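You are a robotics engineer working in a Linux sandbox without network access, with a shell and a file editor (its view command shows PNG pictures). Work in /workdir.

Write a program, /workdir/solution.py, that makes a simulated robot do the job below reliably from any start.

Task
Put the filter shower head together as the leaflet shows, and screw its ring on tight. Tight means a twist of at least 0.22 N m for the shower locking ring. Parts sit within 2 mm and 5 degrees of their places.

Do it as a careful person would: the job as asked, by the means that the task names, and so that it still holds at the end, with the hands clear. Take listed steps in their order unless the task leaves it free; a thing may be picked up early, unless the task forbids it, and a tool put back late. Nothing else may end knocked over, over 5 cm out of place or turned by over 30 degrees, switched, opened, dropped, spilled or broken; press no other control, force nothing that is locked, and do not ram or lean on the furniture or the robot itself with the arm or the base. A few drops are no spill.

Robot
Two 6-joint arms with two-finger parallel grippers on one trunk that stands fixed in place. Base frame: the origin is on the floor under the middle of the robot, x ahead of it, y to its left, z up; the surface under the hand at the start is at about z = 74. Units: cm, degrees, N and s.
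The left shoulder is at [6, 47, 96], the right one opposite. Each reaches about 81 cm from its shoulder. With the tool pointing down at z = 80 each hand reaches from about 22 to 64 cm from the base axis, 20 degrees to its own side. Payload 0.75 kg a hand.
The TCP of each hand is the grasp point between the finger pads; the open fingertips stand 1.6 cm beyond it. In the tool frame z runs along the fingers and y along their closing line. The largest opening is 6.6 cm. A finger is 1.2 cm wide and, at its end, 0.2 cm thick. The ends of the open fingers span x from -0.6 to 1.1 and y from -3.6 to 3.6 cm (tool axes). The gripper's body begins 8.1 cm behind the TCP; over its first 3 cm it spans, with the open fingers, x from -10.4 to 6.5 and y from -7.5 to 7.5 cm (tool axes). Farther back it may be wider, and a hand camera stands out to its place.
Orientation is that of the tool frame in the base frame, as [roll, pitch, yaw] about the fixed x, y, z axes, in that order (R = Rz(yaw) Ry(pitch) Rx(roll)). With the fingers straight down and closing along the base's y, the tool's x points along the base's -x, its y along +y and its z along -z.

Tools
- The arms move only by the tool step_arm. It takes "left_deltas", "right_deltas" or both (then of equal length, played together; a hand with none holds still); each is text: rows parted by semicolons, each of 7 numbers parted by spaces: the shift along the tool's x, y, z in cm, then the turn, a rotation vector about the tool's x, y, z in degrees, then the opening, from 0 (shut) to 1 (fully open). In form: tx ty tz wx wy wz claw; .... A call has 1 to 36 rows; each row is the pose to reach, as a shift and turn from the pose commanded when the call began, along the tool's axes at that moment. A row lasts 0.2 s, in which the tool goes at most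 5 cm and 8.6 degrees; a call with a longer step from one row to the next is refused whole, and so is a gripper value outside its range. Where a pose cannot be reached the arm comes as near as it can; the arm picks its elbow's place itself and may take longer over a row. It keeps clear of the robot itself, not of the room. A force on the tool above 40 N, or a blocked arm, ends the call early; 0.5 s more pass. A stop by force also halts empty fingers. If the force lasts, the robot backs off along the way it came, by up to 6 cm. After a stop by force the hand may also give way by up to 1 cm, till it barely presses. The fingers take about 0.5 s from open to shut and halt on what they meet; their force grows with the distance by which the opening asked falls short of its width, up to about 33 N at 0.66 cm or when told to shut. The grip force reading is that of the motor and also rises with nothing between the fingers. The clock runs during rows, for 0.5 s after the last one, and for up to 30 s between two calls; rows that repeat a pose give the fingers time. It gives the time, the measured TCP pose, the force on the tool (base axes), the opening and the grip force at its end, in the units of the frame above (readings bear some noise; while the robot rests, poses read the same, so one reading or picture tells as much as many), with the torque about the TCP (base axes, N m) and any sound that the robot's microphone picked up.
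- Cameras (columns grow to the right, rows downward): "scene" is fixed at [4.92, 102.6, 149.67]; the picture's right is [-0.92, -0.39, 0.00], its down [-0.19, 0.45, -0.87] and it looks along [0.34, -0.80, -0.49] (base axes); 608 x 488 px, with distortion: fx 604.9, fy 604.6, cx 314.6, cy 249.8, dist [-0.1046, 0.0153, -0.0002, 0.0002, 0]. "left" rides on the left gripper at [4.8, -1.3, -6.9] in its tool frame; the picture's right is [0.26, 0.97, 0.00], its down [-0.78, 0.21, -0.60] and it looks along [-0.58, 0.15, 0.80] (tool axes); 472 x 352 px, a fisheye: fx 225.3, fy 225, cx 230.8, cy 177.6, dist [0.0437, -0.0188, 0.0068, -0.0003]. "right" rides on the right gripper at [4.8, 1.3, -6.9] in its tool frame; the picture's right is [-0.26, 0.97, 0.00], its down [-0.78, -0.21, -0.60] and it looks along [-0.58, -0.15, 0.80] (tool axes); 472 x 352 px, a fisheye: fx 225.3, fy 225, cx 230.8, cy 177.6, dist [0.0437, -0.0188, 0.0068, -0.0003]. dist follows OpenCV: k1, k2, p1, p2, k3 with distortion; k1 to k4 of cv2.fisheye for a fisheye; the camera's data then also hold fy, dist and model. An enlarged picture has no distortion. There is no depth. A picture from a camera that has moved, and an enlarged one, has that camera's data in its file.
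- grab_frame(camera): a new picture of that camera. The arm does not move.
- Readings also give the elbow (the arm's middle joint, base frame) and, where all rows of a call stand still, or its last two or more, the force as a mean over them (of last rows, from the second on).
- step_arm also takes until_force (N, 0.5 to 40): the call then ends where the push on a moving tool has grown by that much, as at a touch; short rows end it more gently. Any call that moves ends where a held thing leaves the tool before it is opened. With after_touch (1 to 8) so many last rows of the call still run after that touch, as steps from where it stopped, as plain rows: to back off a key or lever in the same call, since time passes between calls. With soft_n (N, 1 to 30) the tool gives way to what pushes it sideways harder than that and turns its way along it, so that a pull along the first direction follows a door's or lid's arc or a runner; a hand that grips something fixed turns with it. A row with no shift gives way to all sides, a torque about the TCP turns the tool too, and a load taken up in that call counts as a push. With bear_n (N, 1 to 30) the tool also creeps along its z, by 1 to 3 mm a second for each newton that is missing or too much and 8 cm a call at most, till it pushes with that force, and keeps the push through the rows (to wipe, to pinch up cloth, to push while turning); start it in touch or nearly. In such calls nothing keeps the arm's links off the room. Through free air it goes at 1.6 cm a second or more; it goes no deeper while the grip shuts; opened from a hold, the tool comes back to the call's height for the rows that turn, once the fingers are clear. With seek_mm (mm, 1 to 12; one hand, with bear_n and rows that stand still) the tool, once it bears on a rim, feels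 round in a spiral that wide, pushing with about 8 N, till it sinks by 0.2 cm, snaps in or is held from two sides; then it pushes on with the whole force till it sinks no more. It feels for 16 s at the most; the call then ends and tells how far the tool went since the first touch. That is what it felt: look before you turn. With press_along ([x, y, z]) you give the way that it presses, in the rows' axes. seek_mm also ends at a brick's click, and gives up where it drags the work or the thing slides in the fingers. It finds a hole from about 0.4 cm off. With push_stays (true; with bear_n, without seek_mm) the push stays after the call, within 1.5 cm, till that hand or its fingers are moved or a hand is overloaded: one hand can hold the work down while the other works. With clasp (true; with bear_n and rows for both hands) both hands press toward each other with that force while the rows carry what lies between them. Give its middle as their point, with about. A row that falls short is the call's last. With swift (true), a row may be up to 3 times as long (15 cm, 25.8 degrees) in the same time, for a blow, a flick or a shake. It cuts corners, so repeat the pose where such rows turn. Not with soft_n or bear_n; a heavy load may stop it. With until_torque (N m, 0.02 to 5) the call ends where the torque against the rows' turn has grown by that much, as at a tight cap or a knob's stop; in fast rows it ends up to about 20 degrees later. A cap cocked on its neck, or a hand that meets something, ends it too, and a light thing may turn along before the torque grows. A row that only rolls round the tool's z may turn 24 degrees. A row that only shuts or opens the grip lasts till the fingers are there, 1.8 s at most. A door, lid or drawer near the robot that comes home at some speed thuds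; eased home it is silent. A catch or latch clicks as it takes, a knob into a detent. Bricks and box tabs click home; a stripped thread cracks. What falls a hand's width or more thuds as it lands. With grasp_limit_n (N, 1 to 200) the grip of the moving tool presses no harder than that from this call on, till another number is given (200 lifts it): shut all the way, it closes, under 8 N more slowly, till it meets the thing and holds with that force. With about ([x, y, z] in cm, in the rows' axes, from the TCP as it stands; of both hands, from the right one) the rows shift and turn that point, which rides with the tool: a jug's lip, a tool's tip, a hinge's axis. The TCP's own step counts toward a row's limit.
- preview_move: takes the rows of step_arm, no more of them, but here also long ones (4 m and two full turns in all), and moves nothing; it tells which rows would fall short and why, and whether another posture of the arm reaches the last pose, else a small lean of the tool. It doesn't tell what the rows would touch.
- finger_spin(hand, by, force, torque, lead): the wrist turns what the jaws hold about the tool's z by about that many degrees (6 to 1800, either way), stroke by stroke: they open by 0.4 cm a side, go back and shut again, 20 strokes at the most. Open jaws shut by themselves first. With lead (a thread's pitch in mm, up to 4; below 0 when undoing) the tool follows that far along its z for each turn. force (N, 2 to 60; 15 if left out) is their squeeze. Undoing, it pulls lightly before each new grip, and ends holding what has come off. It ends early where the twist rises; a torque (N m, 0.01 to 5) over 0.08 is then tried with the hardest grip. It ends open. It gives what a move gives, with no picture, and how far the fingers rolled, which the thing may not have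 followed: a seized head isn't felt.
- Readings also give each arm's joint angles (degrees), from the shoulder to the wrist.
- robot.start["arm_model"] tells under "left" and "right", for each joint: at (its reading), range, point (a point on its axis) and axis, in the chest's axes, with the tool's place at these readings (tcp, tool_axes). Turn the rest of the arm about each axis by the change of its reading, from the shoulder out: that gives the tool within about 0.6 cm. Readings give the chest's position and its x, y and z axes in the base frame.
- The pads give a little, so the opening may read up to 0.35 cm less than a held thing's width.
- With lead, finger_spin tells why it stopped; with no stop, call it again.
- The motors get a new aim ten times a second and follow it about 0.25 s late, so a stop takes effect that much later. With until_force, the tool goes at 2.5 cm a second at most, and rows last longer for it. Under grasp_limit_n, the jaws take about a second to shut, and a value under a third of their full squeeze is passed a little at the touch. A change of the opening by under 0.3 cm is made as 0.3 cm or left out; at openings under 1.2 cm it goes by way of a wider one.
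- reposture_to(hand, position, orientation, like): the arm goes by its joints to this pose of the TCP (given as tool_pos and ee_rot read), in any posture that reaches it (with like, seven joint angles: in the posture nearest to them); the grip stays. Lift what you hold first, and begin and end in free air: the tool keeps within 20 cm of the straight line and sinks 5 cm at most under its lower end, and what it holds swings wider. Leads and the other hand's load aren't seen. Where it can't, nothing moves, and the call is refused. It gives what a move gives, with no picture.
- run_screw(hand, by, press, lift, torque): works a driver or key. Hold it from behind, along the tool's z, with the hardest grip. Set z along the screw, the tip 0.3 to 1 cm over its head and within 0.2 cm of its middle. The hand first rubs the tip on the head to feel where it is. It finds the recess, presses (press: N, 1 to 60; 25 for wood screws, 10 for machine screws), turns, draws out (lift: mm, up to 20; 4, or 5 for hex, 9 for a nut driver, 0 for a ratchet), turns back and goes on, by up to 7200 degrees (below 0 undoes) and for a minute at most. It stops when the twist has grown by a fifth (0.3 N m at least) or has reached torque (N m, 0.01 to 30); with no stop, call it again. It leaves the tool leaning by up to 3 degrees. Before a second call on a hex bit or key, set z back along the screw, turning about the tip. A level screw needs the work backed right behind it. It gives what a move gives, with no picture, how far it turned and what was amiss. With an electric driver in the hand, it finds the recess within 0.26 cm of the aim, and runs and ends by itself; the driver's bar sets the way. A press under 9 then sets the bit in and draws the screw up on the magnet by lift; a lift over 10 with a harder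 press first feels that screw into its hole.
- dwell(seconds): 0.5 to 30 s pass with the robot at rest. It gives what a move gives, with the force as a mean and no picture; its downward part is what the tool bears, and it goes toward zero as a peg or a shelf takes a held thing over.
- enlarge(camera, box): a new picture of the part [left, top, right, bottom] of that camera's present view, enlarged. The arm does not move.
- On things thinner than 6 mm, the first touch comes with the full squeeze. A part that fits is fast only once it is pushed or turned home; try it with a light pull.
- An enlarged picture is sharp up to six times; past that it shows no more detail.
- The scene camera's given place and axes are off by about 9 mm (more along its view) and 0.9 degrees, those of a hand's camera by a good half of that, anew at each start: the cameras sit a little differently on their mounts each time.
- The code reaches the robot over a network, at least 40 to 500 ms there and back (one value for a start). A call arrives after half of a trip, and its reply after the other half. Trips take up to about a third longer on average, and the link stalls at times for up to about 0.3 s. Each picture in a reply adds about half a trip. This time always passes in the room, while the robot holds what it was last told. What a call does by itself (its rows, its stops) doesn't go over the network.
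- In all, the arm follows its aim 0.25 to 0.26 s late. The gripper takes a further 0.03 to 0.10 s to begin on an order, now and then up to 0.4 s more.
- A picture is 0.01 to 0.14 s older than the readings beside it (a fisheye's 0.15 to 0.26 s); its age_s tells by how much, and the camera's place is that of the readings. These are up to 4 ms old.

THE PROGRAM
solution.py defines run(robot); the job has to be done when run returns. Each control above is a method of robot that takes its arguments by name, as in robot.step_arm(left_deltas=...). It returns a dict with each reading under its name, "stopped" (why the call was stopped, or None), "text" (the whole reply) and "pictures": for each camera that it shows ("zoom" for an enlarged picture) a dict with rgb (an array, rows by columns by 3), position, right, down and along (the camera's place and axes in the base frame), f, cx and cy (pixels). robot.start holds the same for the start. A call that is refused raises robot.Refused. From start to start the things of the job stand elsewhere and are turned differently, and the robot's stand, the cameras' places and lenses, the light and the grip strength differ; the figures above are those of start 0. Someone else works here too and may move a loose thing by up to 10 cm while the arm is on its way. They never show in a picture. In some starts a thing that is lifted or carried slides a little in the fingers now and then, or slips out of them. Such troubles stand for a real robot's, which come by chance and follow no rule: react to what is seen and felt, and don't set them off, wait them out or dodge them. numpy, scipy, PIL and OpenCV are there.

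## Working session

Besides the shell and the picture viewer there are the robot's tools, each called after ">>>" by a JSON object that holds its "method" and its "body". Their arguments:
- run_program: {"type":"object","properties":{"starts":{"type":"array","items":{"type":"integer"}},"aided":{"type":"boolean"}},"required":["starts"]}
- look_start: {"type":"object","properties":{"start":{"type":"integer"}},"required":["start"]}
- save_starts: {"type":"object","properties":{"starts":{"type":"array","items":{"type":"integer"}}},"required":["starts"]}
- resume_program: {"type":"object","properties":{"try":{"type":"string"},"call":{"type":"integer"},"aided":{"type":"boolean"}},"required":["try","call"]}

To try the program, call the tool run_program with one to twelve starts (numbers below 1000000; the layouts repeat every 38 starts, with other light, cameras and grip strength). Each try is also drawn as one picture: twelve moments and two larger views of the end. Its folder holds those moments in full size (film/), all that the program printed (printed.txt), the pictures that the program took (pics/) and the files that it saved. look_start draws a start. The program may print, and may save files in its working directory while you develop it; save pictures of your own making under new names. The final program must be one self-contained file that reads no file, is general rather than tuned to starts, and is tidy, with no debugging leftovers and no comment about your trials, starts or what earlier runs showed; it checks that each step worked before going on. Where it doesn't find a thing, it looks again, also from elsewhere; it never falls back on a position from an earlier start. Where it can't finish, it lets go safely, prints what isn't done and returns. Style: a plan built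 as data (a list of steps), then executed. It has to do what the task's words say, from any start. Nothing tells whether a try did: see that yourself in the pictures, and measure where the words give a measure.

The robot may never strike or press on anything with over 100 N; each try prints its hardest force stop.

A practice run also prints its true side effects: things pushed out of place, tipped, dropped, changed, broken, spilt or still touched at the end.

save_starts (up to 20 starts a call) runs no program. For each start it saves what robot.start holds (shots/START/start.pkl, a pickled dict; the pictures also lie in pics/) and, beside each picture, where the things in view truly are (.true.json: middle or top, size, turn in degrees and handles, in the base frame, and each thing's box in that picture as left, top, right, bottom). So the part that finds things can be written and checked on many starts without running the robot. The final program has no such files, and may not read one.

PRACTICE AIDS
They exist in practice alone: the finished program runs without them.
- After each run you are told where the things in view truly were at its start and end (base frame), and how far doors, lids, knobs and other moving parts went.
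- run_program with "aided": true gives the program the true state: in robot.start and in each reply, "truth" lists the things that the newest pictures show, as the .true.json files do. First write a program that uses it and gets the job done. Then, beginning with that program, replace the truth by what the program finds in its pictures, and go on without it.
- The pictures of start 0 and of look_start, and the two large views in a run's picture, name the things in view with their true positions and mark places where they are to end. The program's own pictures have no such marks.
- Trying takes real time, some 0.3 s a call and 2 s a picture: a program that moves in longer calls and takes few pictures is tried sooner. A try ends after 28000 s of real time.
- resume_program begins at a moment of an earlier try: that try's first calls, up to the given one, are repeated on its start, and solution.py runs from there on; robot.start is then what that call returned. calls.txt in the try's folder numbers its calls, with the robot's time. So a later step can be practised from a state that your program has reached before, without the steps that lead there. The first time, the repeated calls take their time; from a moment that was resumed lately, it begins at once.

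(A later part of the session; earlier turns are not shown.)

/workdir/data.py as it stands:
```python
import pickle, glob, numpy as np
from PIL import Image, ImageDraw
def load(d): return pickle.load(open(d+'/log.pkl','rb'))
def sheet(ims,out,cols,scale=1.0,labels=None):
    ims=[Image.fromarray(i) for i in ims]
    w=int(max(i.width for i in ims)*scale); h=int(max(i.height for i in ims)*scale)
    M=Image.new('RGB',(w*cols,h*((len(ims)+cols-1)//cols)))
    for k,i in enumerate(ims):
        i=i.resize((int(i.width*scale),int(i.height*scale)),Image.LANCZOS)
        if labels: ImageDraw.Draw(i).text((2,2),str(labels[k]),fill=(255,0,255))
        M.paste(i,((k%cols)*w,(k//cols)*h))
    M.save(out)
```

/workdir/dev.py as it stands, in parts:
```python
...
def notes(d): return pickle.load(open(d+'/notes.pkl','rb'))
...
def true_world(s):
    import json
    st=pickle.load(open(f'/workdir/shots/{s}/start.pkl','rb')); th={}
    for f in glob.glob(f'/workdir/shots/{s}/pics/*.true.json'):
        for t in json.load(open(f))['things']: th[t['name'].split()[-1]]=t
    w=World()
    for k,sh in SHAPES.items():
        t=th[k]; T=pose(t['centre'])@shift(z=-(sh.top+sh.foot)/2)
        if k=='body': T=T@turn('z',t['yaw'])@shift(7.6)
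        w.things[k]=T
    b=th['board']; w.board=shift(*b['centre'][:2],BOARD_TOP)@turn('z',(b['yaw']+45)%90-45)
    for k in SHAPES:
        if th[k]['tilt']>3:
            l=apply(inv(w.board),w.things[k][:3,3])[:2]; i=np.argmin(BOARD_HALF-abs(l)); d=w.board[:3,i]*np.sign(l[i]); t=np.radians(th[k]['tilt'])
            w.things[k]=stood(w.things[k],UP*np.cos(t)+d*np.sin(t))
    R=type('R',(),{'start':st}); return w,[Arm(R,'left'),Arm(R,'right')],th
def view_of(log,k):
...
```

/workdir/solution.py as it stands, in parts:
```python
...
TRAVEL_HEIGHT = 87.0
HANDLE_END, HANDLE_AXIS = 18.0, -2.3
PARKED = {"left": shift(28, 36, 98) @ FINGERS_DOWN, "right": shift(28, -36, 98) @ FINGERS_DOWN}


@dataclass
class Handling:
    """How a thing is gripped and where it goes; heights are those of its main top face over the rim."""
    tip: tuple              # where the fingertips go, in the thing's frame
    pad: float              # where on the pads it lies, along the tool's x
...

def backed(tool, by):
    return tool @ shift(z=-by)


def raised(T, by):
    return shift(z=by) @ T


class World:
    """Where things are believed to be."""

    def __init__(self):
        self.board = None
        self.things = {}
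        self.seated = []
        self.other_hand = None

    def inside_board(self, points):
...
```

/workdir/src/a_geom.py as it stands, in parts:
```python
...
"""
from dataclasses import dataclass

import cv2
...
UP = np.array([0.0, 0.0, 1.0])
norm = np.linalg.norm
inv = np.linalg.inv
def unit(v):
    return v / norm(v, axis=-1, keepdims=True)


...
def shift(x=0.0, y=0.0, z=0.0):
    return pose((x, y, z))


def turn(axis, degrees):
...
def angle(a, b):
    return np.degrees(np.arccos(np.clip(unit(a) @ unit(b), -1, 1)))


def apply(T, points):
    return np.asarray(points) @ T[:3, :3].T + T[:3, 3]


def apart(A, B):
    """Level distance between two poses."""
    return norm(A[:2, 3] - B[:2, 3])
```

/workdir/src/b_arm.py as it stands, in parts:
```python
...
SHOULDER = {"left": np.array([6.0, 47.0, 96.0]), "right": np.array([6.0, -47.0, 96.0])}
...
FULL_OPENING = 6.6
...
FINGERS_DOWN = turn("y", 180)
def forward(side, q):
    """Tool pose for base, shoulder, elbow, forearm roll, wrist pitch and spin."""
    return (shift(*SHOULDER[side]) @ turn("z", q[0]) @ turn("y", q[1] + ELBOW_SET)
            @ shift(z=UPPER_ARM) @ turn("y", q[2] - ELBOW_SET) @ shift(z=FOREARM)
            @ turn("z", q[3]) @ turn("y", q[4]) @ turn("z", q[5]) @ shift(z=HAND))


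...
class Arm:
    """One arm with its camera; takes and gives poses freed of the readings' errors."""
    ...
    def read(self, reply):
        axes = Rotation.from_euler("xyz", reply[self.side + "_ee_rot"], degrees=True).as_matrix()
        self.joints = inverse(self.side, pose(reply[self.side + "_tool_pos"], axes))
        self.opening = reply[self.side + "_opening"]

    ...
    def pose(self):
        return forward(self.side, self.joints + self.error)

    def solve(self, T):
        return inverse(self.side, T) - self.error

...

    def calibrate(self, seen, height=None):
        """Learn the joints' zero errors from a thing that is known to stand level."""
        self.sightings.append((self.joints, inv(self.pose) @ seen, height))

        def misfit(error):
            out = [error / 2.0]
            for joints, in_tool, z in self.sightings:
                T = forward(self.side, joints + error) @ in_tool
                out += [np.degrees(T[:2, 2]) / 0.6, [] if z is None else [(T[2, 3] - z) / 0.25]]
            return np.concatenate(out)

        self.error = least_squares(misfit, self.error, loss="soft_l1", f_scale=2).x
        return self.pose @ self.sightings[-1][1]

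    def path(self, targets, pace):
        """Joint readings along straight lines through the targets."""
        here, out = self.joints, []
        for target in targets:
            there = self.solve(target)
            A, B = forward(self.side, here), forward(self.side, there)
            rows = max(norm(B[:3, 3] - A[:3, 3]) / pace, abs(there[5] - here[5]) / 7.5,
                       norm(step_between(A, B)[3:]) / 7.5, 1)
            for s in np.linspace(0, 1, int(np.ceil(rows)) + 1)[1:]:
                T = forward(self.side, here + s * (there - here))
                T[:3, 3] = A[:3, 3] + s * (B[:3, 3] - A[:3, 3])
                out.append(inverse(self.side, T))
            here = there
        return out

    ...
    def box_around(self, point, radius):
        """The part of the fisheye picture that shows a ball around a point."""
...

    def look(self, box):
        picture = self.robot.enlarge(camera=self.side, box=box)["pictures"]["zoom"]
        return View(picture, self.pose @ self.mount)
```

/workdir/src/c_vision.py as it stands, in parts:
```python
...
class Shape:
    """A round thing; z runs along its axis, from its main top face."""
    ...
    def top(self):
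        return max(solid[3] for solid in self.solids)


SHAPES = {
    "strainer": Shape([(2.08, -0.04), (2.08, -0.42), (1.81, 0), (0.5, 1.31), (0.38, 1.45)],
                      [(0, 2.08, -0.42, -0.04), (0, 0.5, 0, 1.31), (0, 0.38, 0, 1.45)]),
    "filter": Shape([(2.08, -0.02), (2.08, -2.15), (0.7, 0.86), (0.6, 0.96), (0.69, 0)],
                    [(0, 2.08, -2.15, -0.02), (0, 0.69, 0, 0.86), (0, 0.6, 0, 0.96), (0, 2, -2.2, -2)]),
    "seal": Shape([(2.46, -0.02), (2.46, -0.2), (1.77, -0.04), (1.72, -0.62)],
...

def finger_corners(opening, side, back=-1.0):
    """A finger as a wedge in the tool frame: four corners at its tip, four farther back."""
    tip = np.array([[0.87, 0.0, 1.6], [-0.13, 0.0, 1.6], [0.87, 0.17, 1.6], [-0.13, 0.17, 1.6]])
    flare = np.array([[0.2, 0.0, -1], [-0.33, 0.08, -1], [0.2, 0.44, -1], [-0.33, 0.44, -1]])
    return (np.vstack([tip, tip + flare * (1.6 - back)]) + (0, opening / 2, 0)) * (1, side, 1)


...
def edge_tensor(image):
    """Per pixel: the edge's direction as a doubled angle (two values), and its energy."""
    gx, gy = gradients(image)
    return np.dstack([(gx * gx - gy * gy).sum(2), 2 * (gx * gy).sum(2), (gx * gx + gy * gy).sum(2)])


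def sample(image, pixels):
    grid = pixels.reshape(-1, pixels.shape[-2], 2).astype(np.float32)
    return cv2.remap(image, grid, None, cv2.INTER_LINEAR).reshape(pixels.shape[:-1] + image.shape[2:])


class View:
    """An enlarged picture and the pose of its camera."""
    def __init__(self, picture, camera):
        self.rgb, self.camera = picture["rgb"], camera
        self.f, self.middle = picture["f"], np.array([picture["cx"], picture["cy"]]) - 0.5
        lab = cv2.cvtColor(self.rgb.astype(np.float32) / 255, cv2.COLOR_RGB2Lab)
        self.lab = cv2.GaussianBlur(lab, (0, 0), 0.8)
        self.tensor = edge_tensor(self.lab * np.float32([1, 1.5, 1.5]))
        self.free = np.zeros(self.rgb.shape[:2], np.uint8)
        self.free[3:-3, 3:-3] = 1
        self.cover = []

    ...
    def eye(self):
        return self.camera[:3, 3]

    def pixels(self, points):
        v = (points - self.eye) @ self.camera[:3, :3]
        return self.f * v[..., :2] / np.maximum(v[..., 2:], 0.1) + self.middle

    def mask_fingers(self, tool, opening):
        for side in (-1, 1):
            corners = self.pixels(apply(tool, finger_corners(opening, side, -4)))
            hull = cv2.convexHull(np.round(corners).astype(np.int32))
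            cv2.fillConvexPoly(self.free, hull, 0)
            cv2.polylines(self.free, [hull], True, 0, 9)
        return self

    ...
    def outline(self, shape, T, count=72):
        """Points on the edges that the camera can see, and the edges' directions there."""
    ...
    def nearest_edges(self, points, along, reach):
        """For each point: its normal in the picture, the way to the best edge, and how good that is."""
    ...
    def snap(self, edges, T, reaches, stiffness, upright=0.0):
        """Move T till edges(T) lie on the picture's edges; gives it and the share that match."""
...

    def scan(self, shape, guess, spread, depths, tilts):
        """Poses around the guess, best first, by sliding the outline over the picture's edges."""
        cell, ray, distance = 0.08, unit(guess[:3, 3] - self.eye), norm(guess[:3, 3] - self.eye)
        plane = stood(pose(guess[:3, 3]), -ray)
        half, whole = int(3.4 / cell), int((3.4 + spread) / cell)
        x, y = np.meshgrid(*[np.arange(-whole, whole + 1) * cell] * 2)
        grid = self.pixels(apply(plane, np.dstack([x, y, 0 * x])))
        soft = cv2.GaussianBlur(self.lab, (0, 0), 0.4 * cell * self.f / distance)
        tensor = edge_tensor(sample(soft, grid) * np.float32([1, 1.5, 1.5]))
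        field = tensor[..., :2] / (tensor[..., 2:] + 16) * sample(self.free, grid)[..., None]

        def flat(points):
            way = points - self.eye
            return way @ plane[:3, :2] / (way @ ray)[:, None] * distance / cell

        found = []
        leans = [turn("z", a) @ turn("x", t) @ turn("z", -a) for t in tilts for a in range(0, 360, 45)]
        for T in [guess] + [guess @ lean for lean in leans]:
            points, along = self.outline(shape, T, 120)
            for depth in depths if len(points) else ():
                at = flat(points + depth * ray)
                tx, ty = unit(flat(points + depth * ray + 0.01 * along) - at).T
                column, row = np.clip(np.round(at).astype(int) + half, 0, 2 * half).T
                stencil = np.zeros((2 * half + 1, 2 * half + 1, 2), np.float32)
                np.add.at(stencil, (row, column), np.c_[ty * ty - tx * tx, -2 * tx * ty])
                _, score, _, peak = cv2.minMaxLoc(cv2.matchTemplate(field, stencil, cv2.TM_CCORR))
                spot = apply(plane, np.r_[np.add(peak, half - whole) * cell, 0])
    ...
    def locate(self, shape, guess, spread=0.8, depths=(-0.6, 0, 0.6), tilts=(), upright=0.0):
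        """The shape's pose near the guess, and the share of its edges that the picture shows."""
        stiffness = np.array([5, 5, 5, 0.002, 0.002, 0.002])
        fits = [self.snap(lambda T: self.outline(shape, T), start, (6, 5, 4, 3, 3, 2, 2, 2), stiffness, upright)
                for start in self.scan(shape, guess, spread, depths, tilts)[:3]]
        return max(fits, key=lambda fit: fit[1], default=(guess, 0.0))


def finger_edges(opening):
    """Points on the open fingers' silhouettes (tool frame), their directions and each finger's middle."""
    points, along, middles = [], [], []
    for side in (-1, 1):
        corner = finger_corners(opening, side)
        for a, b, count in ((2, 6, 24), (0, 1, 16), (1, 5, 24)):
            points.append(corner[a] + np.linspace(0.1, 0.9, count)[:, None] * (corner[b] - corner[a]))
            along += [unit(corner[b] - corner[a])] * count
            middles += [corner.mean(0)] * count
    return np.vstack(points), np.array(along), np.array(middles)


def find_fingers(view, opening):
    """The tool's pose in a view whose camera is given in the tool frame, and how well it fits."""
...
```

View /workdir/pics/m.png

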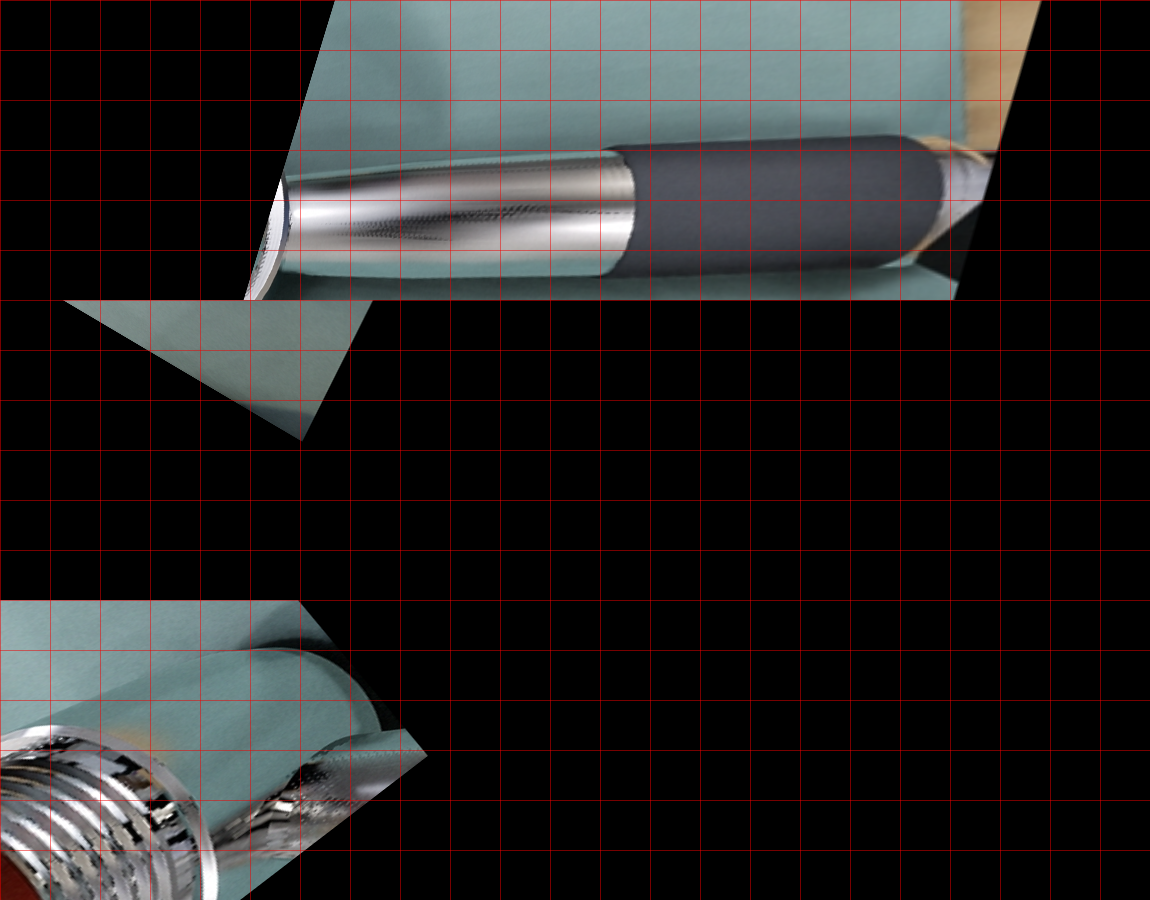

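```bash
cd /workdir && python3 - <<'E'
p='src/a_geom.py'; s=open(p).read()
s=s.replace('from dataclasses import dataclass\n','from copy import copy\nfrom dataclasses import dataclass\nfrom itertools import product\n')
s=s.rstrip('\n')+'''


def backed(tool, by):
    return tool @ shift(z=-by)


def raised(T, by):
    return shift(z=by) @ T


def cheapest(options):
    """Of tuples that begin with a cost, the one with the least."""
    return min(options, key=lambda option: option[0])


'''
open(p,'w').write(s)

p='src/b_arm.py'; s=open(p).read()
a=s.index('    def calibrate('); b=s.index('    def path(')
s=s[:a]+'''    def reach(self, points):
        return norm(np.asarray(points)[..., :2] - SHOULDER[self.side][:2], axis=-1)

    def calibrate(self, seen, height, place=(np.nan, np.nan)):
        """Learn the joints' zero errors from a thing that is known to stand level; gives its pose anew."""
        self.sightings.append((self.joints, inv(self.pose) @ seen, np.r_[place, height]))

        def misfit(error):
            out = [error / 2.0]
            for joints, in_tool, known in self.sightings:
                T = forward(self.side, joints + error) @ in_tool
                out += [np.degrees(T[:2, 2]) / 0.6, np.nan_to_num(T[:3, 3] - known) / 0.25]
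            return np.concatenate(out)

        self.error = least_squares(misfit, self.error, loss="soft_l1", f_scale=2).x
        return self.pose @ self.sightings[-1][1]

'''+s[b:]
s=s.replace('''    def look(self, box):
        picture = self.robot.enlarge(camera=self.side, box=box)["pictures"]["zoom"]
        return View(picture, self.pose @ self.mount)
''','''    def look(self, box):
        picture = self.robot.enlarge(camera=self.side, box=box)["pictures"]["zoom"]
        return View(picture, self.pose @ self.mount)

    def view(self, point, radius):
        return self.look(self.box_around(point, radius)).mask_fingers(self.pose, self.opening)

    def wide_view(self):
        return self.look([50, 0, 420, 240]).mask_fingers(self.pose, self.opening)

    def calibrate_camera(self):
        """Learn from the open fingers where the camera sits; tells whether they showed well."""
        view = self.look([110, 50, 350, 230])
        view.camera = self.mount
        tool, score = find_fingers(view, self.opening)
        if score > 0.7:
            self.mount = inv(tool) @ self.mount
        return score > 0.7
''')
open(p,'w').write(s.rstrip('\n')+'\n\n\n')

p='src/c_vision.py'; s=open(p).read()
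s=s.replace('''

def finger_corners(''','''HANDLE_END, HANDLE_AXIS = 18.0, -2.3
TABLE, BOARD_TOP = 74.0, 75.2
BOARD_HALF = np.array([14.0, 22.0])
CELL = 0.25
GROUND = np.dstack(np.meshgrid(np.arange(6, 80, CELL), np.arange(-50, 50, CELL), indexing="ij"))


def finger_corners(''',1)
s=s.replace('''        self.tensor = edge_tensor(self.lab *''','''        self.tint = self.lab[..., 1:] / (self.lab[..., :1] + 16)
        self.tensor = edge_tensor(self.lab *''')
s=s.replace('''    def mask_fingers(''','''    def from_above(self, image, height):
        """A picture's values over GROUND."""
        return sample(image, self.pixels(np.dstack([GROUND, np.full(GROUND.shape[:2], height)])))

    def mask_fingers(''')
a=s.index('    def scan('); b=s.index('def finger_edges(')
body=s[a:b]
body=body.replace('''        leans = [turn("z", a) @ turn("x", t) @ turn("z", -a) for t in tilts for a in range(0, 360, 45)]
        for T in [guess] + [guess @ lean for lean in leans]:
''','''        leans = [turn("z", a) @ turn("x", t) @ turn("z", -a) for t in tilts for a in range(0, 360, 45)]
        for T in [guess @ lean for lean in leans] or [guess]:
''')
body=body.replace('''        fits = [self.snap(lambda T: self.outline(shape, T), start, (6, 5, 4, 3, 3, 2, 2, 2), stiffness, upright)
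                for start in self.scan(shape, guess, spread, depths, tilts)[:3]]
        return max(fits, key=lambda fit: fit[1], default=(guess, 0.0))
''','''        starts = self.scan(shape, guess, spread, depths, ())[:3]
        if tilts:
            starts += self.scan(shape, guess, spread, depths, tilts)[:3]
        fits = [self.snap(lambda T: self.outline(shape, T), start, (6, 5, 4, 3, 3, 2, 2, 2), stiffness, upright)
                for start in starts]
        return max(fits, key=lambda fit: fit[1], default=(guess, 0.0))

    def colours_fit(self, name, T):
        """Only the seal is red, and only the filter has a blue knob."""
        a = np.linspace(0, 2 * np.pi, 24)
        face, knob = (np.median(sample(self.tint, self.pixels(apply(T, points))[None])[0], axis=0)
                      for points in (np.c_[r * np.cos(a), r * np.sin(a), 0 * a + z] for r, z in ((2, 0), (0.3, 0.96))))
        return name == "body" or (face[0] > 0.3, knob[1] < -0.25) == (name == "seal", name == "filter")
''')
s=s[:a]+body+s[b:]
s=s.rstrip('\n')+'''


def find_handle(view, cup):
    """The body's pose, its handle along -x, and the share of the handle's edges that show."""
    x = np.linspace(4.5, 15, 28)
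    radius = np.interp(x, (4, 7, 9.8, 10, 15), (0.9, 1.05, 1.15, 1.28, 1.3))[:, None]
    reach = max(2, round(0.4 * view.f / norm(cup[:3, 3] - view.eye)))
    fits = []
    for yaw in np.arange(0, 360, 0.75):
        T = pose(cup[:3, 3]) @ turn("z", yaw)
        axis = apply(T, np.c_[-x, 0 * x, 0 * x + HANDLE_AXIS])
        aside = radius * unit(np.cross(T[:3, 0], axis - view.eye))
        fits.append((T, view.nearest_edges(np.vstack([axis + aside, axis - aside]), T[:3, 0], reach)[2].mean()))
    return max(fits, key=lambda fit: fit[1])


def inside_board(board, points):
    """How far inside the board's edge points lie."""
    local = (np.asarray(points)[..., :2] - board[:2, 3]) @ board[:2, :2]
    return (BOARD_HALF - abs(local)).min(-1)


def board_edges(T, eye):
    """Points on the board's silhouette and their directions."""
    points, along = [], []
    for axis, side in product((0, 1), (-1, 1)):
        edge = np.zeros((60, 3))
        edge[:, axis] = side * BOARD_HALF[axis]
        edge[:, 1 - axis] = np.linspace(-0.95, 0.95, 60) * BOARD_HALF[1 - axis]
        edge[:, 2] = (TABLE - BOARD_TOP) * (side * apply(inv(T), eye)[axis] > BOARD_HALF[axis])
        points.append(apply(T, edge))
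        along += [T[:3, 1 - axis]] * 60
    return np.vstack(points), np.array(along)


def find_board(view):
    """The pose of the green board's top, and how well it fits."""
    seen = view.from_above(view.free, BOARD_TOP) > 0
    redness = view.tint[..., 0]
    level = np.percentile(view.from_above(redness, BOARD_TOP)[seen], 8)
    green = np.clip((level + 0.11 - redness) / 0.08, 0, 1) * (view.lab[..., 0] > 15)
    field = (view.from_above(green, BOARD_TOP) - 0.5) * seen
    patch = GROUND[:160, :220] - GROUND[80, 110]
    fits = []
    for yaw in range(-15, 16, 3):
        stencil = np.where(inside_board(turn("z", yaw), patch) > 0, 1, 0).astype(np.float32)
        _, score, _, (column, row) = cv2.minMaxLoc(cv2.matchTemplate(field, stencil, cv2.TM_CCORR))
        fits.append((-score, shift(*GROUND[row + 80, column + 110], BOARD_TOP) @ turn("z", yaw)))
    sketch = copy(view)
    sketch.tensor = edge_tensor(np.dstack([12 * green] * 3))
    return sketch.snap(lambda T: board_edges(T, view.eye), cheapest(fits)[1], (16, 12, 9, 6, 4, 3, 3, 2),
                       np.full(6, 0.2))


def find_spots(view, board, count=16):
    """Places where something round differs in colour from the board and the table, clearest first."""
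    tint, seen = view.from_above(view.tint, BOARD_TOP), view.from_above(view.free, BOARD_TOP) > 0
    inside = inside_board(board, GROUND)
    ahead = abs((GROUND - board[:2, 3]) @ board[:2, 0])
    on, off = seen & (inside > 2), seen & (inside < -2) & (ahead < BOARD_HALF[0])
    if not (on.any() and off.any()):
        return []
    green, wood = np.median(tint[on], axis=0), np.median(tint[off], axis=0)
    share = np.clip((tint - green) @ (wood - green) / norm(wood - green) ** 2, inside < -1.8, inside < 1.0)
    odd = np.minimum(norm(tint - green - share[..., None] * (wood - green), axis=2), 0.12) * seen

    def around(radius):
        disc = cv2.getStructuringElement(cv2.MORPH_ELLIPSE, (2 * int(radius / CELL) + 1,) * 2).astype(np.float32)
        return cv2.filter2D(odd, -1, disc / disc.sum())

    score = (around(2.6) - around(5.0)) * np.where(ahead < BOARD_HALF[0] + 3.5, 1, 0.4) * (inside > -16) * seen
    spots = []
    while len(spots) < count and score.max() > 0.008:
        spots.append(np.r_[GROUND[np.unravel_index(score.argmax(), score.shape)], BOARD_TOP])
        score[norm(GROUND - spots[-1][:2], axis=2) < 3.8] = 0
    return spots


'''
open(p,'w').write(s)
E
cat > src/d_plan.py <<'E'
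# ---------------------------------------------------------------- planning

LEAFLET_LEAN = np.radians(28)
PLATFORM_EDGE, PLATFORM_TOP = 18.3, 83.0
UPRIGHT_REACH = 56.5
IMPOSSIBLE = 100


@dataclass
class Handling:
    """How a thing is gripped and where it goes; heights are those of its main top face over the rim."""
    tip: tuple              # where the fingertips go, in the thing's frame
    width: float
    approach: float         # opening on the way to it
    squeeze: float
    tilt: float = 0         # how far the hand may lean from its axis when it is put in
    release: float = 0      # height at which it is let go
    seat: float = 0         # height at which it ends
    pad: float = 0.3        # where on the pads it lies, along the tool's x
    wall: float = 0         # radius of its wall, if it is pinched by that


HANDLING = {
    "strainer": Handling((0, 0, 0.3), 1.0, 2.6, 20, 12, -1.7, -3.58),
    "filter": Handling((0, 0, 0.2), 1.4, 3.0, 20, 32, -1.1, -1.3),
    "seal": Handling((0, 0, -0.45), 0.8, 2.2, 12, 22, 0.4, 0.3, wall=2.1),
    "plate": Handling((0, 0, 0.25), 1.4, 3.0, 20, 32, 0.7, 0.7),
    "ring": Handling((0, 0, -1.3), 5.8, 6.6, 15, 32, 1.2, 1.6, pad=0.1),
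    "body": Handling((-5.5, 0, HANDLE_AXIS - 1.1), 2.2, 5.2, 33),
    "handle": Handling((-14.0, 0, HANDLE_AXIS - 1.1), 2.6, 5.6, 33),
}


def hand_balls(tool, opening):
    """The hand as balls: middles in the base frame and radii; the first two are the fingertips."""
    fingers = [(x, side * (opening / 2 + out), z, r)
               for x, out, z, r in ((0.35, -0.1, 1.1, 0.5), (0.3, -0.1, 0.2, 0.9), (0.2, 0.1, -1.2, 1.3),
                                    (0.1, 0.4, -3.2, 1.8), (0, 0.3, -5.8, 2.1)) for side in (-1, 1)]
    rail = [(0, y, -10.4, 2.3) for y in (-5.4, -2.7, 0, 2.7, 5.4)]
    rest = [(5, 0, -8.3, 2.4), (-4.5, 0, -11, 2.6), (-8, 0, -10.8, 2.7), (0, 0, -15, 3.6), (0, 0, -20, 3.8)]
    balls = np.array(fingers + rail + rest)
    return apply(tool, balls[:, :3]), balls[:, 3]


def posts(name, T):
    """A thing as upright cylinders: x, y, radius, top."""
    shape = SHAPES[name]
    out = [(*T[:2, 3], shape.radius, T[2, 3] + shape.top + shape.radius * norm(T[:2, 2]) / 2)]
    if name == "body":
        out += [(*(T[:2, 3] - x * T[:2, 0]), 1.4, T[2, 3] + HANDLE_AXIS + 1.3)
                for x in np.linspace(3.5, HANDLE_END - 1, 10)]
    return np.array(out)


def room_between(ones, others):
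    return (norm(ones[:, None, :2] - others[:, :2], axis=2) - ones[:, None, 2] - others[:, 2]).min()


def gap_beyond(sideways, upward):
    """Distance from a solid that ends at a side and at a top."""
    return np.hypot(np.maximum(sideways, 0), np.maximum(upward, 0)) + np.minimum(np.maximum(sideways, upward), 0)


def excess(value):
    return max(value, 0.0)


def grip_pose(name, T, spin, tilt):
    how = HANDLING[name]
    tip = shift(*how.tip) @ shift(z=0.5 * abs(np.sin(np.radians(tilt))))
    return T @ tip @ turn("z", spin) @ shift(y=how.wall) @ turn("y", -tilt) @ FINGERS_DOWN @ shift(-how.pad, 0, -1.6)


class World:
    """Where things are believed to be, and the choice of grips and places."""

    def __init__(self, left, right):
        self.left, self.right = left, right
        self.board = None
        self.things = {}
        self.seated = []

    def shape(self, name):
        """A thing's shape; the body's includes what is in it."""
        layers = [(SHAPES[name], 0)] + [(SHAPES[part], HANDLING[part].seat) for part in self.seated if name == "body"]
        return Shape([(radius, z + up) for shape, up in layers for radius, z in shape.circles],
                     [(*solid[:2], solid[2] + up, solid[3] + up) for shape, up in layers for solid in shape.solids])

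    def ground(self, point):
        return np.interp(inside_board(self.board, point), (-2.5, 0.5), (TABLE, BOARD_TOP))

    def resting(self, name, place):
        return shift(*place[:2], self.ground(place) - SHAPES[name].foot)

    def obstacles(self, *but):
        return np.vstack([posts(name, T) for name, T in self.things.items() if name not in but] + [np.zeros(4)])

    def board_grid(self, step):
        x, y = (np.arange(3 - half, half - 2.9, step) for half in BOARD_HALF)
        return apply(self.board, [(a, b, 0) for a in x for b in y])

    # -- how good a pose of the hand is

    def crowding(self, tool, opening, obstacles):
        """A penalty for a hand that comes near anything."""
        middle, radius = hand_balls(tool, opening)
        z = middle[:, 2]
        sideways = norm(middle[:, None, :2] - obstacles[:, :2], axis=2) - obstacles[:, 2]
        things = gap_beyond(sideways, z[:, None] - obstacles[:, 3]).min(1) - radius
        ground = z - np.where(inside_board(self.board, middle) > 0, BOARD_TOP, TABLE) - radius
        ground[:4] += (1.2, 1.2, 0.8, 0.8)
        beyond = (middle[:, :2] - self.board[:2, 3]) @ self.board[:2, 0] - BOARD_HALF[0]
        leaflet = (z - TABLE) * np.sin(LEAFLET_LEAN) - (beyond - 1.5) * np.cos(LEAFLET_LEAN) - radius
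        platform = gap_beyond(middle[:, 0] - PLATFORM_EDGE, z - PLATFORM_TOP) - radius + 0.5
        gaps = things, ground, leaflet + 0.3 * np.maximum(1 - leaflet, 0), platform
        return 10 * sum(excess(1.2 - gap.min()) ** 2 for gap in gaps)

    def effort(self, arm, tool, opening, obstacles):
        """How awkward it is for the arm to come to this pose along the tool's axis."""
        strain = arm.strain(tool) or arm.strain(backed(tool, 8))
        if strain > 0:
            return IMPOSSIBLE + strain
        return abs(arm.solve(tool)[5]) / 60 + sum(
            self.crowding(backed(tool, by), width, obstacles) / 2 for by, width in ((0, opening), (3.5, FULL_OPENING)))

    def viewpoint(self, arm, point, distance):
        """A pose near the arm's present one from which its camera looks steeply down on a point."""
        outward = np.degrees(np.arctan2(*(point - SHOULDER[arm.side])[1::-1]))
        obstacles, options = self.obstacles(), []
        for tilt, spin in product((0, 12, 24, 36), range(0, 360, 15)):
            tool = backed(pose(point) @ turn("z", outward) @ turn("y", -tilt) @ turn("z", spin) @ FINGERS_DOWN, distance)
            slant = angle((tool @ arm.mount)[:3, 3] - point, UP)
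            cost = IMPOSSIBLE * arm.strain(tool) + self.crowding(tool, FULL_OPENING, obstacles)
            options.append((cost + excess(slant - 22) / 5 + tilt / 30 + norm(arm.solve(tool) - arm.joints) / 100, tool))
        return cheapest(options)[1]

    # -- the parts

    def set_down(self, arm, name, in_hand, place, obstacles):
        """The cheapest way to bring a held part to a place: its cost and its pose there."""
        options = [place @ turn("z", spin) for spin in range(0, 360, 15)]
        return cheapest((self.effort(arm, T @ inv(in_hand), HANDLING[name].approach, obstacles), T) for T in options)

    def put_in(self, arm, name, in_hand, slack=0):
        """Like set_down, for the part's place in the body."""
        how = HANDLING[name]
        place = raised(self.things["body"], how.release)
        cost, T = self.set_down(arm, name, in_hand, place, self.obstacles(name, "body"))
        return cost + IMPOSSIBLE * (angle(in_hand[:3, 2], -UP) > how.tilt + slack), T

    def free_places(self, name):
        """Free places on the board where the right hand can take a part straight from above."""
        obstacles, options, places = self.obstacles(name), [], []
        for point in self.board_grid(1.5):
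            T = self.resting(name, point)
            room = room_between(posts(name, T), obstacles)
            if room > 1.2 and self.right.reach(point) < UPRIGHT_REACH:
                edge = excess(5.5 - inside_board(self.board, point))
                options.append((excess(3.5 - room) + edge + max(self.left.reach(point), 56) / 6, T))
        for _, T in sorted(options, key=lambda option: option[0]):
            if all(apart(T, other) > 4 for other in places):
                places.append(T)
        return places[:8]

    def put_aside(self, arm, name, in_hand, places):
        """Like set_down, for the best of some places."""
        obstacles = self.obstacles(name)
        ways = [self.set_down(arm, name, in_hand, place, obstacles) for place in places]
        return cheapest([(cost + rank / 4, T) for rank, (cost, T) in enumerate(ways)] + [(2 * IMPOSSIBLE, None)])

    def choose_grip(self, arms, name):
        """The cost, arm, spin and tilt with which to take a part."""
        T = self.things[name]
        obstacles = self.obstacles(name, "body") if apart(T, self.things["body"]) < 2 else self.obstacles(name)
        places, options = self.free_places(name), []
        for arm, tilt in product(arms, (0, 10, 20, 30, 37, -10, -20)):
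            cost, spin = cheapest((self.effort(arm, grip_pose(name, T, spin, tilt), HANDLING[name].approach, obstacles),
                                   spin) for spin in range(0, 360, 15))
            if cost < IMPOSSIBLE:
                in_hand = inv(grip_pose(name, np.eye(4), 0, tilt))
                onward = self.put_in(arm, name, in_hand)[0]
                cost += onward if onward < 10 else 10 + self.put_aside(arm, name, in_hand, places)[0]
            options.append((cost + abs(tilt) / 8, arm, spin, tilt))
        return cheapest(options)

    # -- the body

    def choose_hold(self, body):
        """The left hand's grip on the handle, clear of the right hand as that turns over the cup."""
        ring = raised(body, HANDLING["ring"].seat - 0.8)
        turning = [hand_balls(grip_pose("ring", ring, spin, 0), FULL_OPENING) for spin in range(0, 360, 20)]
        others, sizes = (np.concatenate(column) for column in zip(*turning))
        options = []
        for spin, tilt in product((0, 180), range(-30, 31, 10)):
            tool = grip_pose("handle", body, spin, tilt)
            middle, radius = hand_balls(tool, HANDLING["handle"].width)
            gap = (norm(middle[:, None] - others, axis=2) - sizes - radius[:, None]).min()
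            cost = self.effort(self.left, tool, HANDLING["handle"].approach, np.zeros((1, 4)))
            options.append((cost + excess(4 - gap) ** 2 + abs(tilt) / 30, self.left, spin, tilt))
        return cheapest(options)

    def lie(self, body, obstacles, slack=0):
        """How badly the body would lie at a pose for being filled."""
        cup, grip = body[:3, 3], apply(body, HANDLING["handle"].tip)
        room, edge = room_between(posts("body", body), obstacles), inside_board(self.board, cup)
        margins = UPRIGHT_REACH - self.right.reach(cup), room - 1.2, edge - 3.6, inside_board(self.board, grip)
        if min(margins) < -slack:
            return IMPOSSIBLE
        return (excess(2 - margins[0]) + excess(self.left.reach(cup) - 57) / 3 + excess(self.left.reach(grip) - 52) / 2
                + excess(3 - room) ** 2 + excess(5.5 - edge) ** 2 / 2 + excess(2.5 - margins[3]))

    def body_lies_well(self):
        body = self.things["body"]
        return self.lie(body, np.zeros((1, 4)), 1) < IMPOSSIBLE and self.choose_hold(body)[0] < 8

    def choose_carry(self, arms, target):
        """The grip with which to carry the body to a pose."""
        obstacles = self.obstacles("body")
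        return cheapest((sum(self.effort(arm, grip_pose("body", T, spin, tilt), HANDLING["body"].approach, obstacles)
                             for T in (self.things["body"], target)) + abs(tilt) / 20, arm, spin, tilt)
                        for arm, spin, tilt in product(arms, (0, 180), range(-30, 31, 10)))

    def choose_lie(self):
        """The cost and pose of the best place for the body."""
        body, obstacles, options = self.things["body"], self.obstacles("body"), []
        for point, yaw in product(self.board_grid(1.0), range(-180, 1, 10)):
            if self.right.reach(point) < UPRIGHT_REACH:
                T = self.resting("body", point) @ turn("z", yaw)
                options.append((self.lie(T, obstacles) + apart(T, body) / 20 + angle(T[:3, 0], body[:3, 0]) / 90, T))
        best, tried = (IMPOSSIBLE, body), []
        for cost, T in sorted(options, key=lambda option: option[0]):
            if cost > best[0] - 2 or len(tried) > 60:
                break
            if all(apart(T, other) > 2.5 or angle(T[:3, 0], other[:3, 0]) > 15 for other in tried):
                tried.append(T)
                cost += self.choose_hold(T)[0] + self.choose_carry((self.left, self.right), T)[0]
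                best = cheapest([best, (cost, T)])
        return best


E
python3 - <<'E'
p='/workdir/dev.py'; s=open(p).read()
s=s.replace("    w=World()\n","    R=type('R',(),{'start':st}); arms=[Arm(R,'left'),Arm(R,'right')]; w=World(*arms)\n").replace("    R=type('R',(),{'start':st}); return w,[Arm(R,'left'),Arm(R,'right')],th","    return w,arms,th")
open(p,'w').write(s)
E
cat > t12.py <<'E'
from dev import *
import time
for s in range(20):
    w,arms,_=true_world(s); t=time.time(); o='%2d '%s; b=w.things['body']
    if not w.body_lies_well():
        c,T=w.choose_lie(); cc=w.choose_carry(arms,T); h=w.choose_hold(T)
        o+='c%.1f (%.0f,%.0f)y%.0f->(%.0f,%.0f)y%.0f %s%d/%d hold%.1f,%d/%d R%.0f L%.0f room%.1f|'%(c,*b[:2,3],np.degrees(np.arctan2(b[1,0],b[0,0])),*T[:2,3],np.degrees(np.arctan2(T[1,0],T[0,0])),cc[1].side[0],cc[2],cc[3],h[0],h[2],h[3],arms[1].reach(T[:3,3]),arms[0].reach(T[:3,3]),room_between(posts('body',T),w.obstacles('body')))
        w.things['body']=T
    o+='%.1fs'%(time.time()-t)
    for n in ('strainer','filter','seal','plate','ring'):
        c,a,sp,ti=w.choose_grip(arms,n); o+=' %s%s%d:%.0f'%(n[:2],a.side[0].upper(),ti,c); w.things.pop(n)
    print(o,'%.1fs'%(time.time()-t))
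E
python3 t12.py
```

```text
 0 c16.5 (47,7)y-63->(47,-8)y-80 l0/20 hold4.2,180/-30 R56 L69 room2.2|0.9s stR20:13 fiL30:4 seR0:0 plR0:1 riR0:0 2.2s
 1 c9.4 (41,9)y-63->(39,-4)y-100 l0/0 hold3.8,180/-30 R54 L61 room2.2|0.9s stL10:1 fiL10:1 seR0:0 plR0:0 riR0:1 2.0s
 2 0.0s stR10:1 fiL10:1 seR0:0 plR0:0 riR0:0 1.1s
 3 c100.0 (53,0)y-66->(53,0)y-66 l0/10 hold4.2,180/-30 R67 L66 room4.4|0.5s stR10:11 fiL30:4 seR-20:6 plR30:5 riR30:4 1.7s
 4 c8.1 (38,13)y52->(32,-3)y-80 l0/0 hold3.7,180/-30 R51 L57 room5.4|2.4s stL10:1 fiR20:3 seR0:0 plR0:0 riR0:0 3.4s
 5 c5.2 (36,11)y-84->(33,0)y-80 l0/0 hold3.6,180/-30 R54 L54 room3.5|1.0s stL10:1 fiL0:0 seR0:0 plR0:0 riR10:1 1.8s
 6 c17.2 (46,8)y-15->(47,-9)y-80 l0/20 hold4.2,180/-30 R56 L69 room2.5|0.7s stR0:0 fiL30:4 seR0:0 plR0:1 riR0:0 2.7s
 7 c100.0 (47,11)y-66->(47,11)y-66 l0/0 hold3.6,180/-30 R71 L55 room4.2|0.6s stL0:1 fiL10:1 seR0:10 plR10:12 riL0:0 2.8s
 8 c10.7 (41,14)y-63->(37,-2)y-120 l0/-10 hold3.6,180/-30 R55 L58 room2.3|0.6s stR0:0 fiR0:0 seL10:1 plR0:0 riL10:1 1.8s
 9 c6.9 (48,15)y5->(36,-2)y-80 l0/0 hold3.7,180/-30 R54 L57 room3.9|0.5s stR0:0 fiL0:0 seL0:1 plR10:1 riL0:0 1.5s
10 c6.6 (43,8)y2->(31,-2)y-80 l0/0 hold3.6,180/-30 R52 L55 room2.9|1.8s stR0:0 fiR20:3 seR0:1 plL0:0 riR0:0 3.4s
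11 c6.0 (31,7)y-100->(26,4)y-100 l0/0 hold3.3,180/-30 R55 L47 room2.5|1.8s stL0:0 fiL0:0 seL10:1 plR0:0 riR0:0 3.3s
12 c7.9 (49,7)y3->(31,2)y-100 l0/0 hold3.5,180/-30 R55 L51 room2.3|1.4s stR0:0 fiL0:0 seR10:2 plR0:0 riR0:0 2.6s
13 c6.6 (28,15)y115->(28,2)y-150 l180/0 hold3.3,180/-30 R54 L50 room3.9|2.0s stR0:0 fiL10:1 seR0:0 plR0:0 riR0:0 3.6s
14 c100.0 (51,4)y-64->(51,4)y-64 l0/0 hold4.1,180/-30 R68 L63 room5.6|0.4s stL-10:5 fiL20:3 seR20:13 plR30:4 riL20:3 1.8s
15 c16.2 (46,4)y-61->(46,-9)y-90 l0/30 hold4.1,180/-30 R55 L69 room2.7|0.7s stL30:14 fiR0:0 seR0:0 plR0:0 riR0:1 1.7s
16 c8.3 (46,1)y-65->(36,1)y-90 l0/0 hold3.6,180/-30 R56 L55 room2.6|0.7s stR10:1 fiL0:0 seR10:1 plR0:0 riR0:0 1.7s
17 c5.3 (35,5)y-63->(28,4)y-90 l0/0 hold3.3,180/-30 R55 L49 room2.8|1.4s stL-10:2 fiL0:0 seL0:1 plR0:0 riR0:0 2.7s
18 c6.9 (46,3)y16->(33,0)y-80 l0/0 hold3.6,180/-30 R55 L54 room5.0|1.5s stR0:0 fiR0:0 seR0:0 plR0:0 riR0:0 2.5s
19 c5.8 (46,1)y-62->(36,-1)y-80 l0/0 hold3.7,180/-30 R55 L56 room3.1|0.7s stR0:0 fiL10:1 seL10:2 plR10:1 riR0:0 1.9s
```

```bash
cd /workdir && cat > t10.py <<'E'
from dev import *
import sys,time
for s in (0,3,4,8,13,14,17,18):
    d=f'runs/011_start{s}'; st,log=load(d); w=true_world(s)[0]
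    L=[(i,k) for i,kind,k in notes(d) if kind=='look' and log[i][1]['box'][0]==50]
    for i,k in L[1:3]:
        tool=forward(k['side'],k['joints']+k['error']); v=View(log[i][2]['pictures']['zoom'],tool@k['mount']).mask_fingers(tool,k['opening'])
        t=time.time(); B,q=find_board(v); v.camera=w.board@inv(B)@v.camera
        sp=find_spots(v,w.board); o=''
        for p in sp:
            dd={n:norm((v.eye+(p-v.eye)*(v.eye[2]-T[2,3]-(SHAPES[n].top+SHAPES[n].foot)/2)/(v.eye[2]-p[2]))[:2]-T[:2,3]) for n,T in w.things.items()}; n=min(dd,key=dd.get)
            o+=' %s%.1f'%(n[:2],dd[n]) if dd[n]<3 else ' h' if room_between(np.r_[p[:2],0][None],posts('body',w.things['body']))<2 else ' -'
        H,hq=find_handle(v,w.things['body'])
        print(s,k['side'][0],'q%.2f'%q,(B[:3,3]-w.board[:3,3]).round(1),np.degrees(B[:2,2]).round(1),o,'| h %.2f %.0f'%(hq,angle(H[:3,0],w.things['body'][:3,0])),'%.1fs'%(time.time()-t))
E
python3 t10.py
```

```text
0 r q0.66 [ 0.9 -1.3 -3.4] [-1.5 -1.7]  pl0.8 h st2.5 se1.1 h fi1.5 h h - - ri1.6 bo0.6 - - - - | h 0.54 0 0.3s
0 l q0.86 [ 0.7  0.7 -0.5] [-0.3 -0.9]  pl0.1 bo1.6 fi0.7 h h h ri1.4 bo2.1 - - h - - - - - | h 0.50 3 0.3s
3 r q0.90 [-0.9  0.5 -0.1] [ 1.3 -0.8]  pl0.1 bo1.9 st0.7 se0.4 h h h ri0.6 - - - - bo1.9 h - - | h 0.53 4 0.3s
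3 l q0.87 [-0.9 -1.5 -0.1] [1.4 2. ]  pl0.3 fi0.2 st0.4 h ri2.5 h h h se1.5 - - - - - - - | h 0.55 4 0.3s
4 r q0.82 [-1.6 -1.4 -0.8] [0.6 2. ]  pl0.1 bo1.3 st0.4 se0.1 h h h h ri0.7 - - - - - bo2.4 - | h 0.34 3 0.3s
4 l q0.88 [-0.2 -0.3  0. ] [-0.6 -0.3]  pl0.4 bo0.8 st0.2 h - se1.0 ri2.8 h - - h - - ri2.3 - - | h 0.56 3 0.3s
8 r q0.61 [-0.5  1.5  1.8] [ 3.3 -3. ]  pl0.1 fi0.2 st0.3 se0.5 - ri1.1 bo2.3 - - - - - - - - ri2.7 | h 0.22 142 0.3s
8 l q0.82 [ 0.7  0.7 -0.4] [ 0.1 -1.5]  pl0.2 bo1.5 st0.4 se0.2 h ri0.5 h fi1.6 - - bo2.4 h - - - - | h 0.53 2 0.3s
13 r q0.85 [ 0.9 -3.2 -2.8] [-2.4  5.3]  pl0.3 bo1.0 fi0.1 se0.1 st0.5 h - - h - - h h - ri0.7 - | h 0.58 0 0.3s
13 l q0.91 [ 0.8 -0.3  0. ] [0.3 1.5]  bo0.6 se0.2 st0.6 h - h h ri1.3 - h - - - - ri2.5 - | h 0.49 0 0.3s
14 r q0.78 [ 1.4 -0.2  0.1] [-2.5  0.7]  fi1.0 h bo2.0 st0.7 - h pl0.2 h - - ri0.5 - - - bo1.9 - | h 0.51 3 0.3s
14 l q0.88 [1.2 1.  0.3] [-1.7 -2.4]  st0.7 fi0.4 h bo2.1 - h h h - - - - - - - - | h 0.66 3 0.3s
17 r q0.83 [ 0.9  0.3 -0.6] [-0.2 -0.1]  pl0.2 bo0.7 se0.6 - h - fi2.6 ri0.7 - - - - - - - - | h 0.33 2 0.3s
17 l q0.87 [ 0.2  0.5 -0.5] [-1.1 -1.6]  fi0.2 bo1.2 se0.3 - st0.2 h - - h h - - h ri1.2 - - | h 0.56 1 0.3s
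18 r q0.89 [ 0.1 -0.1 -0.6] [-1.9  0.7]  fi0.1 pl0.3 st0.3 bo1.8 se0.5 h h ri0.6 h bo1.7 - - - - - - | h 0.40 3 0.3s
18 l q0.91 [-0.4 -0.9 -0.2] [-2.  -0.5]  se0.8 fi0.9 h h h - ri1.0 - - - st2.5 - - - - ri2.9 | h 0.58 1 0.3s
```

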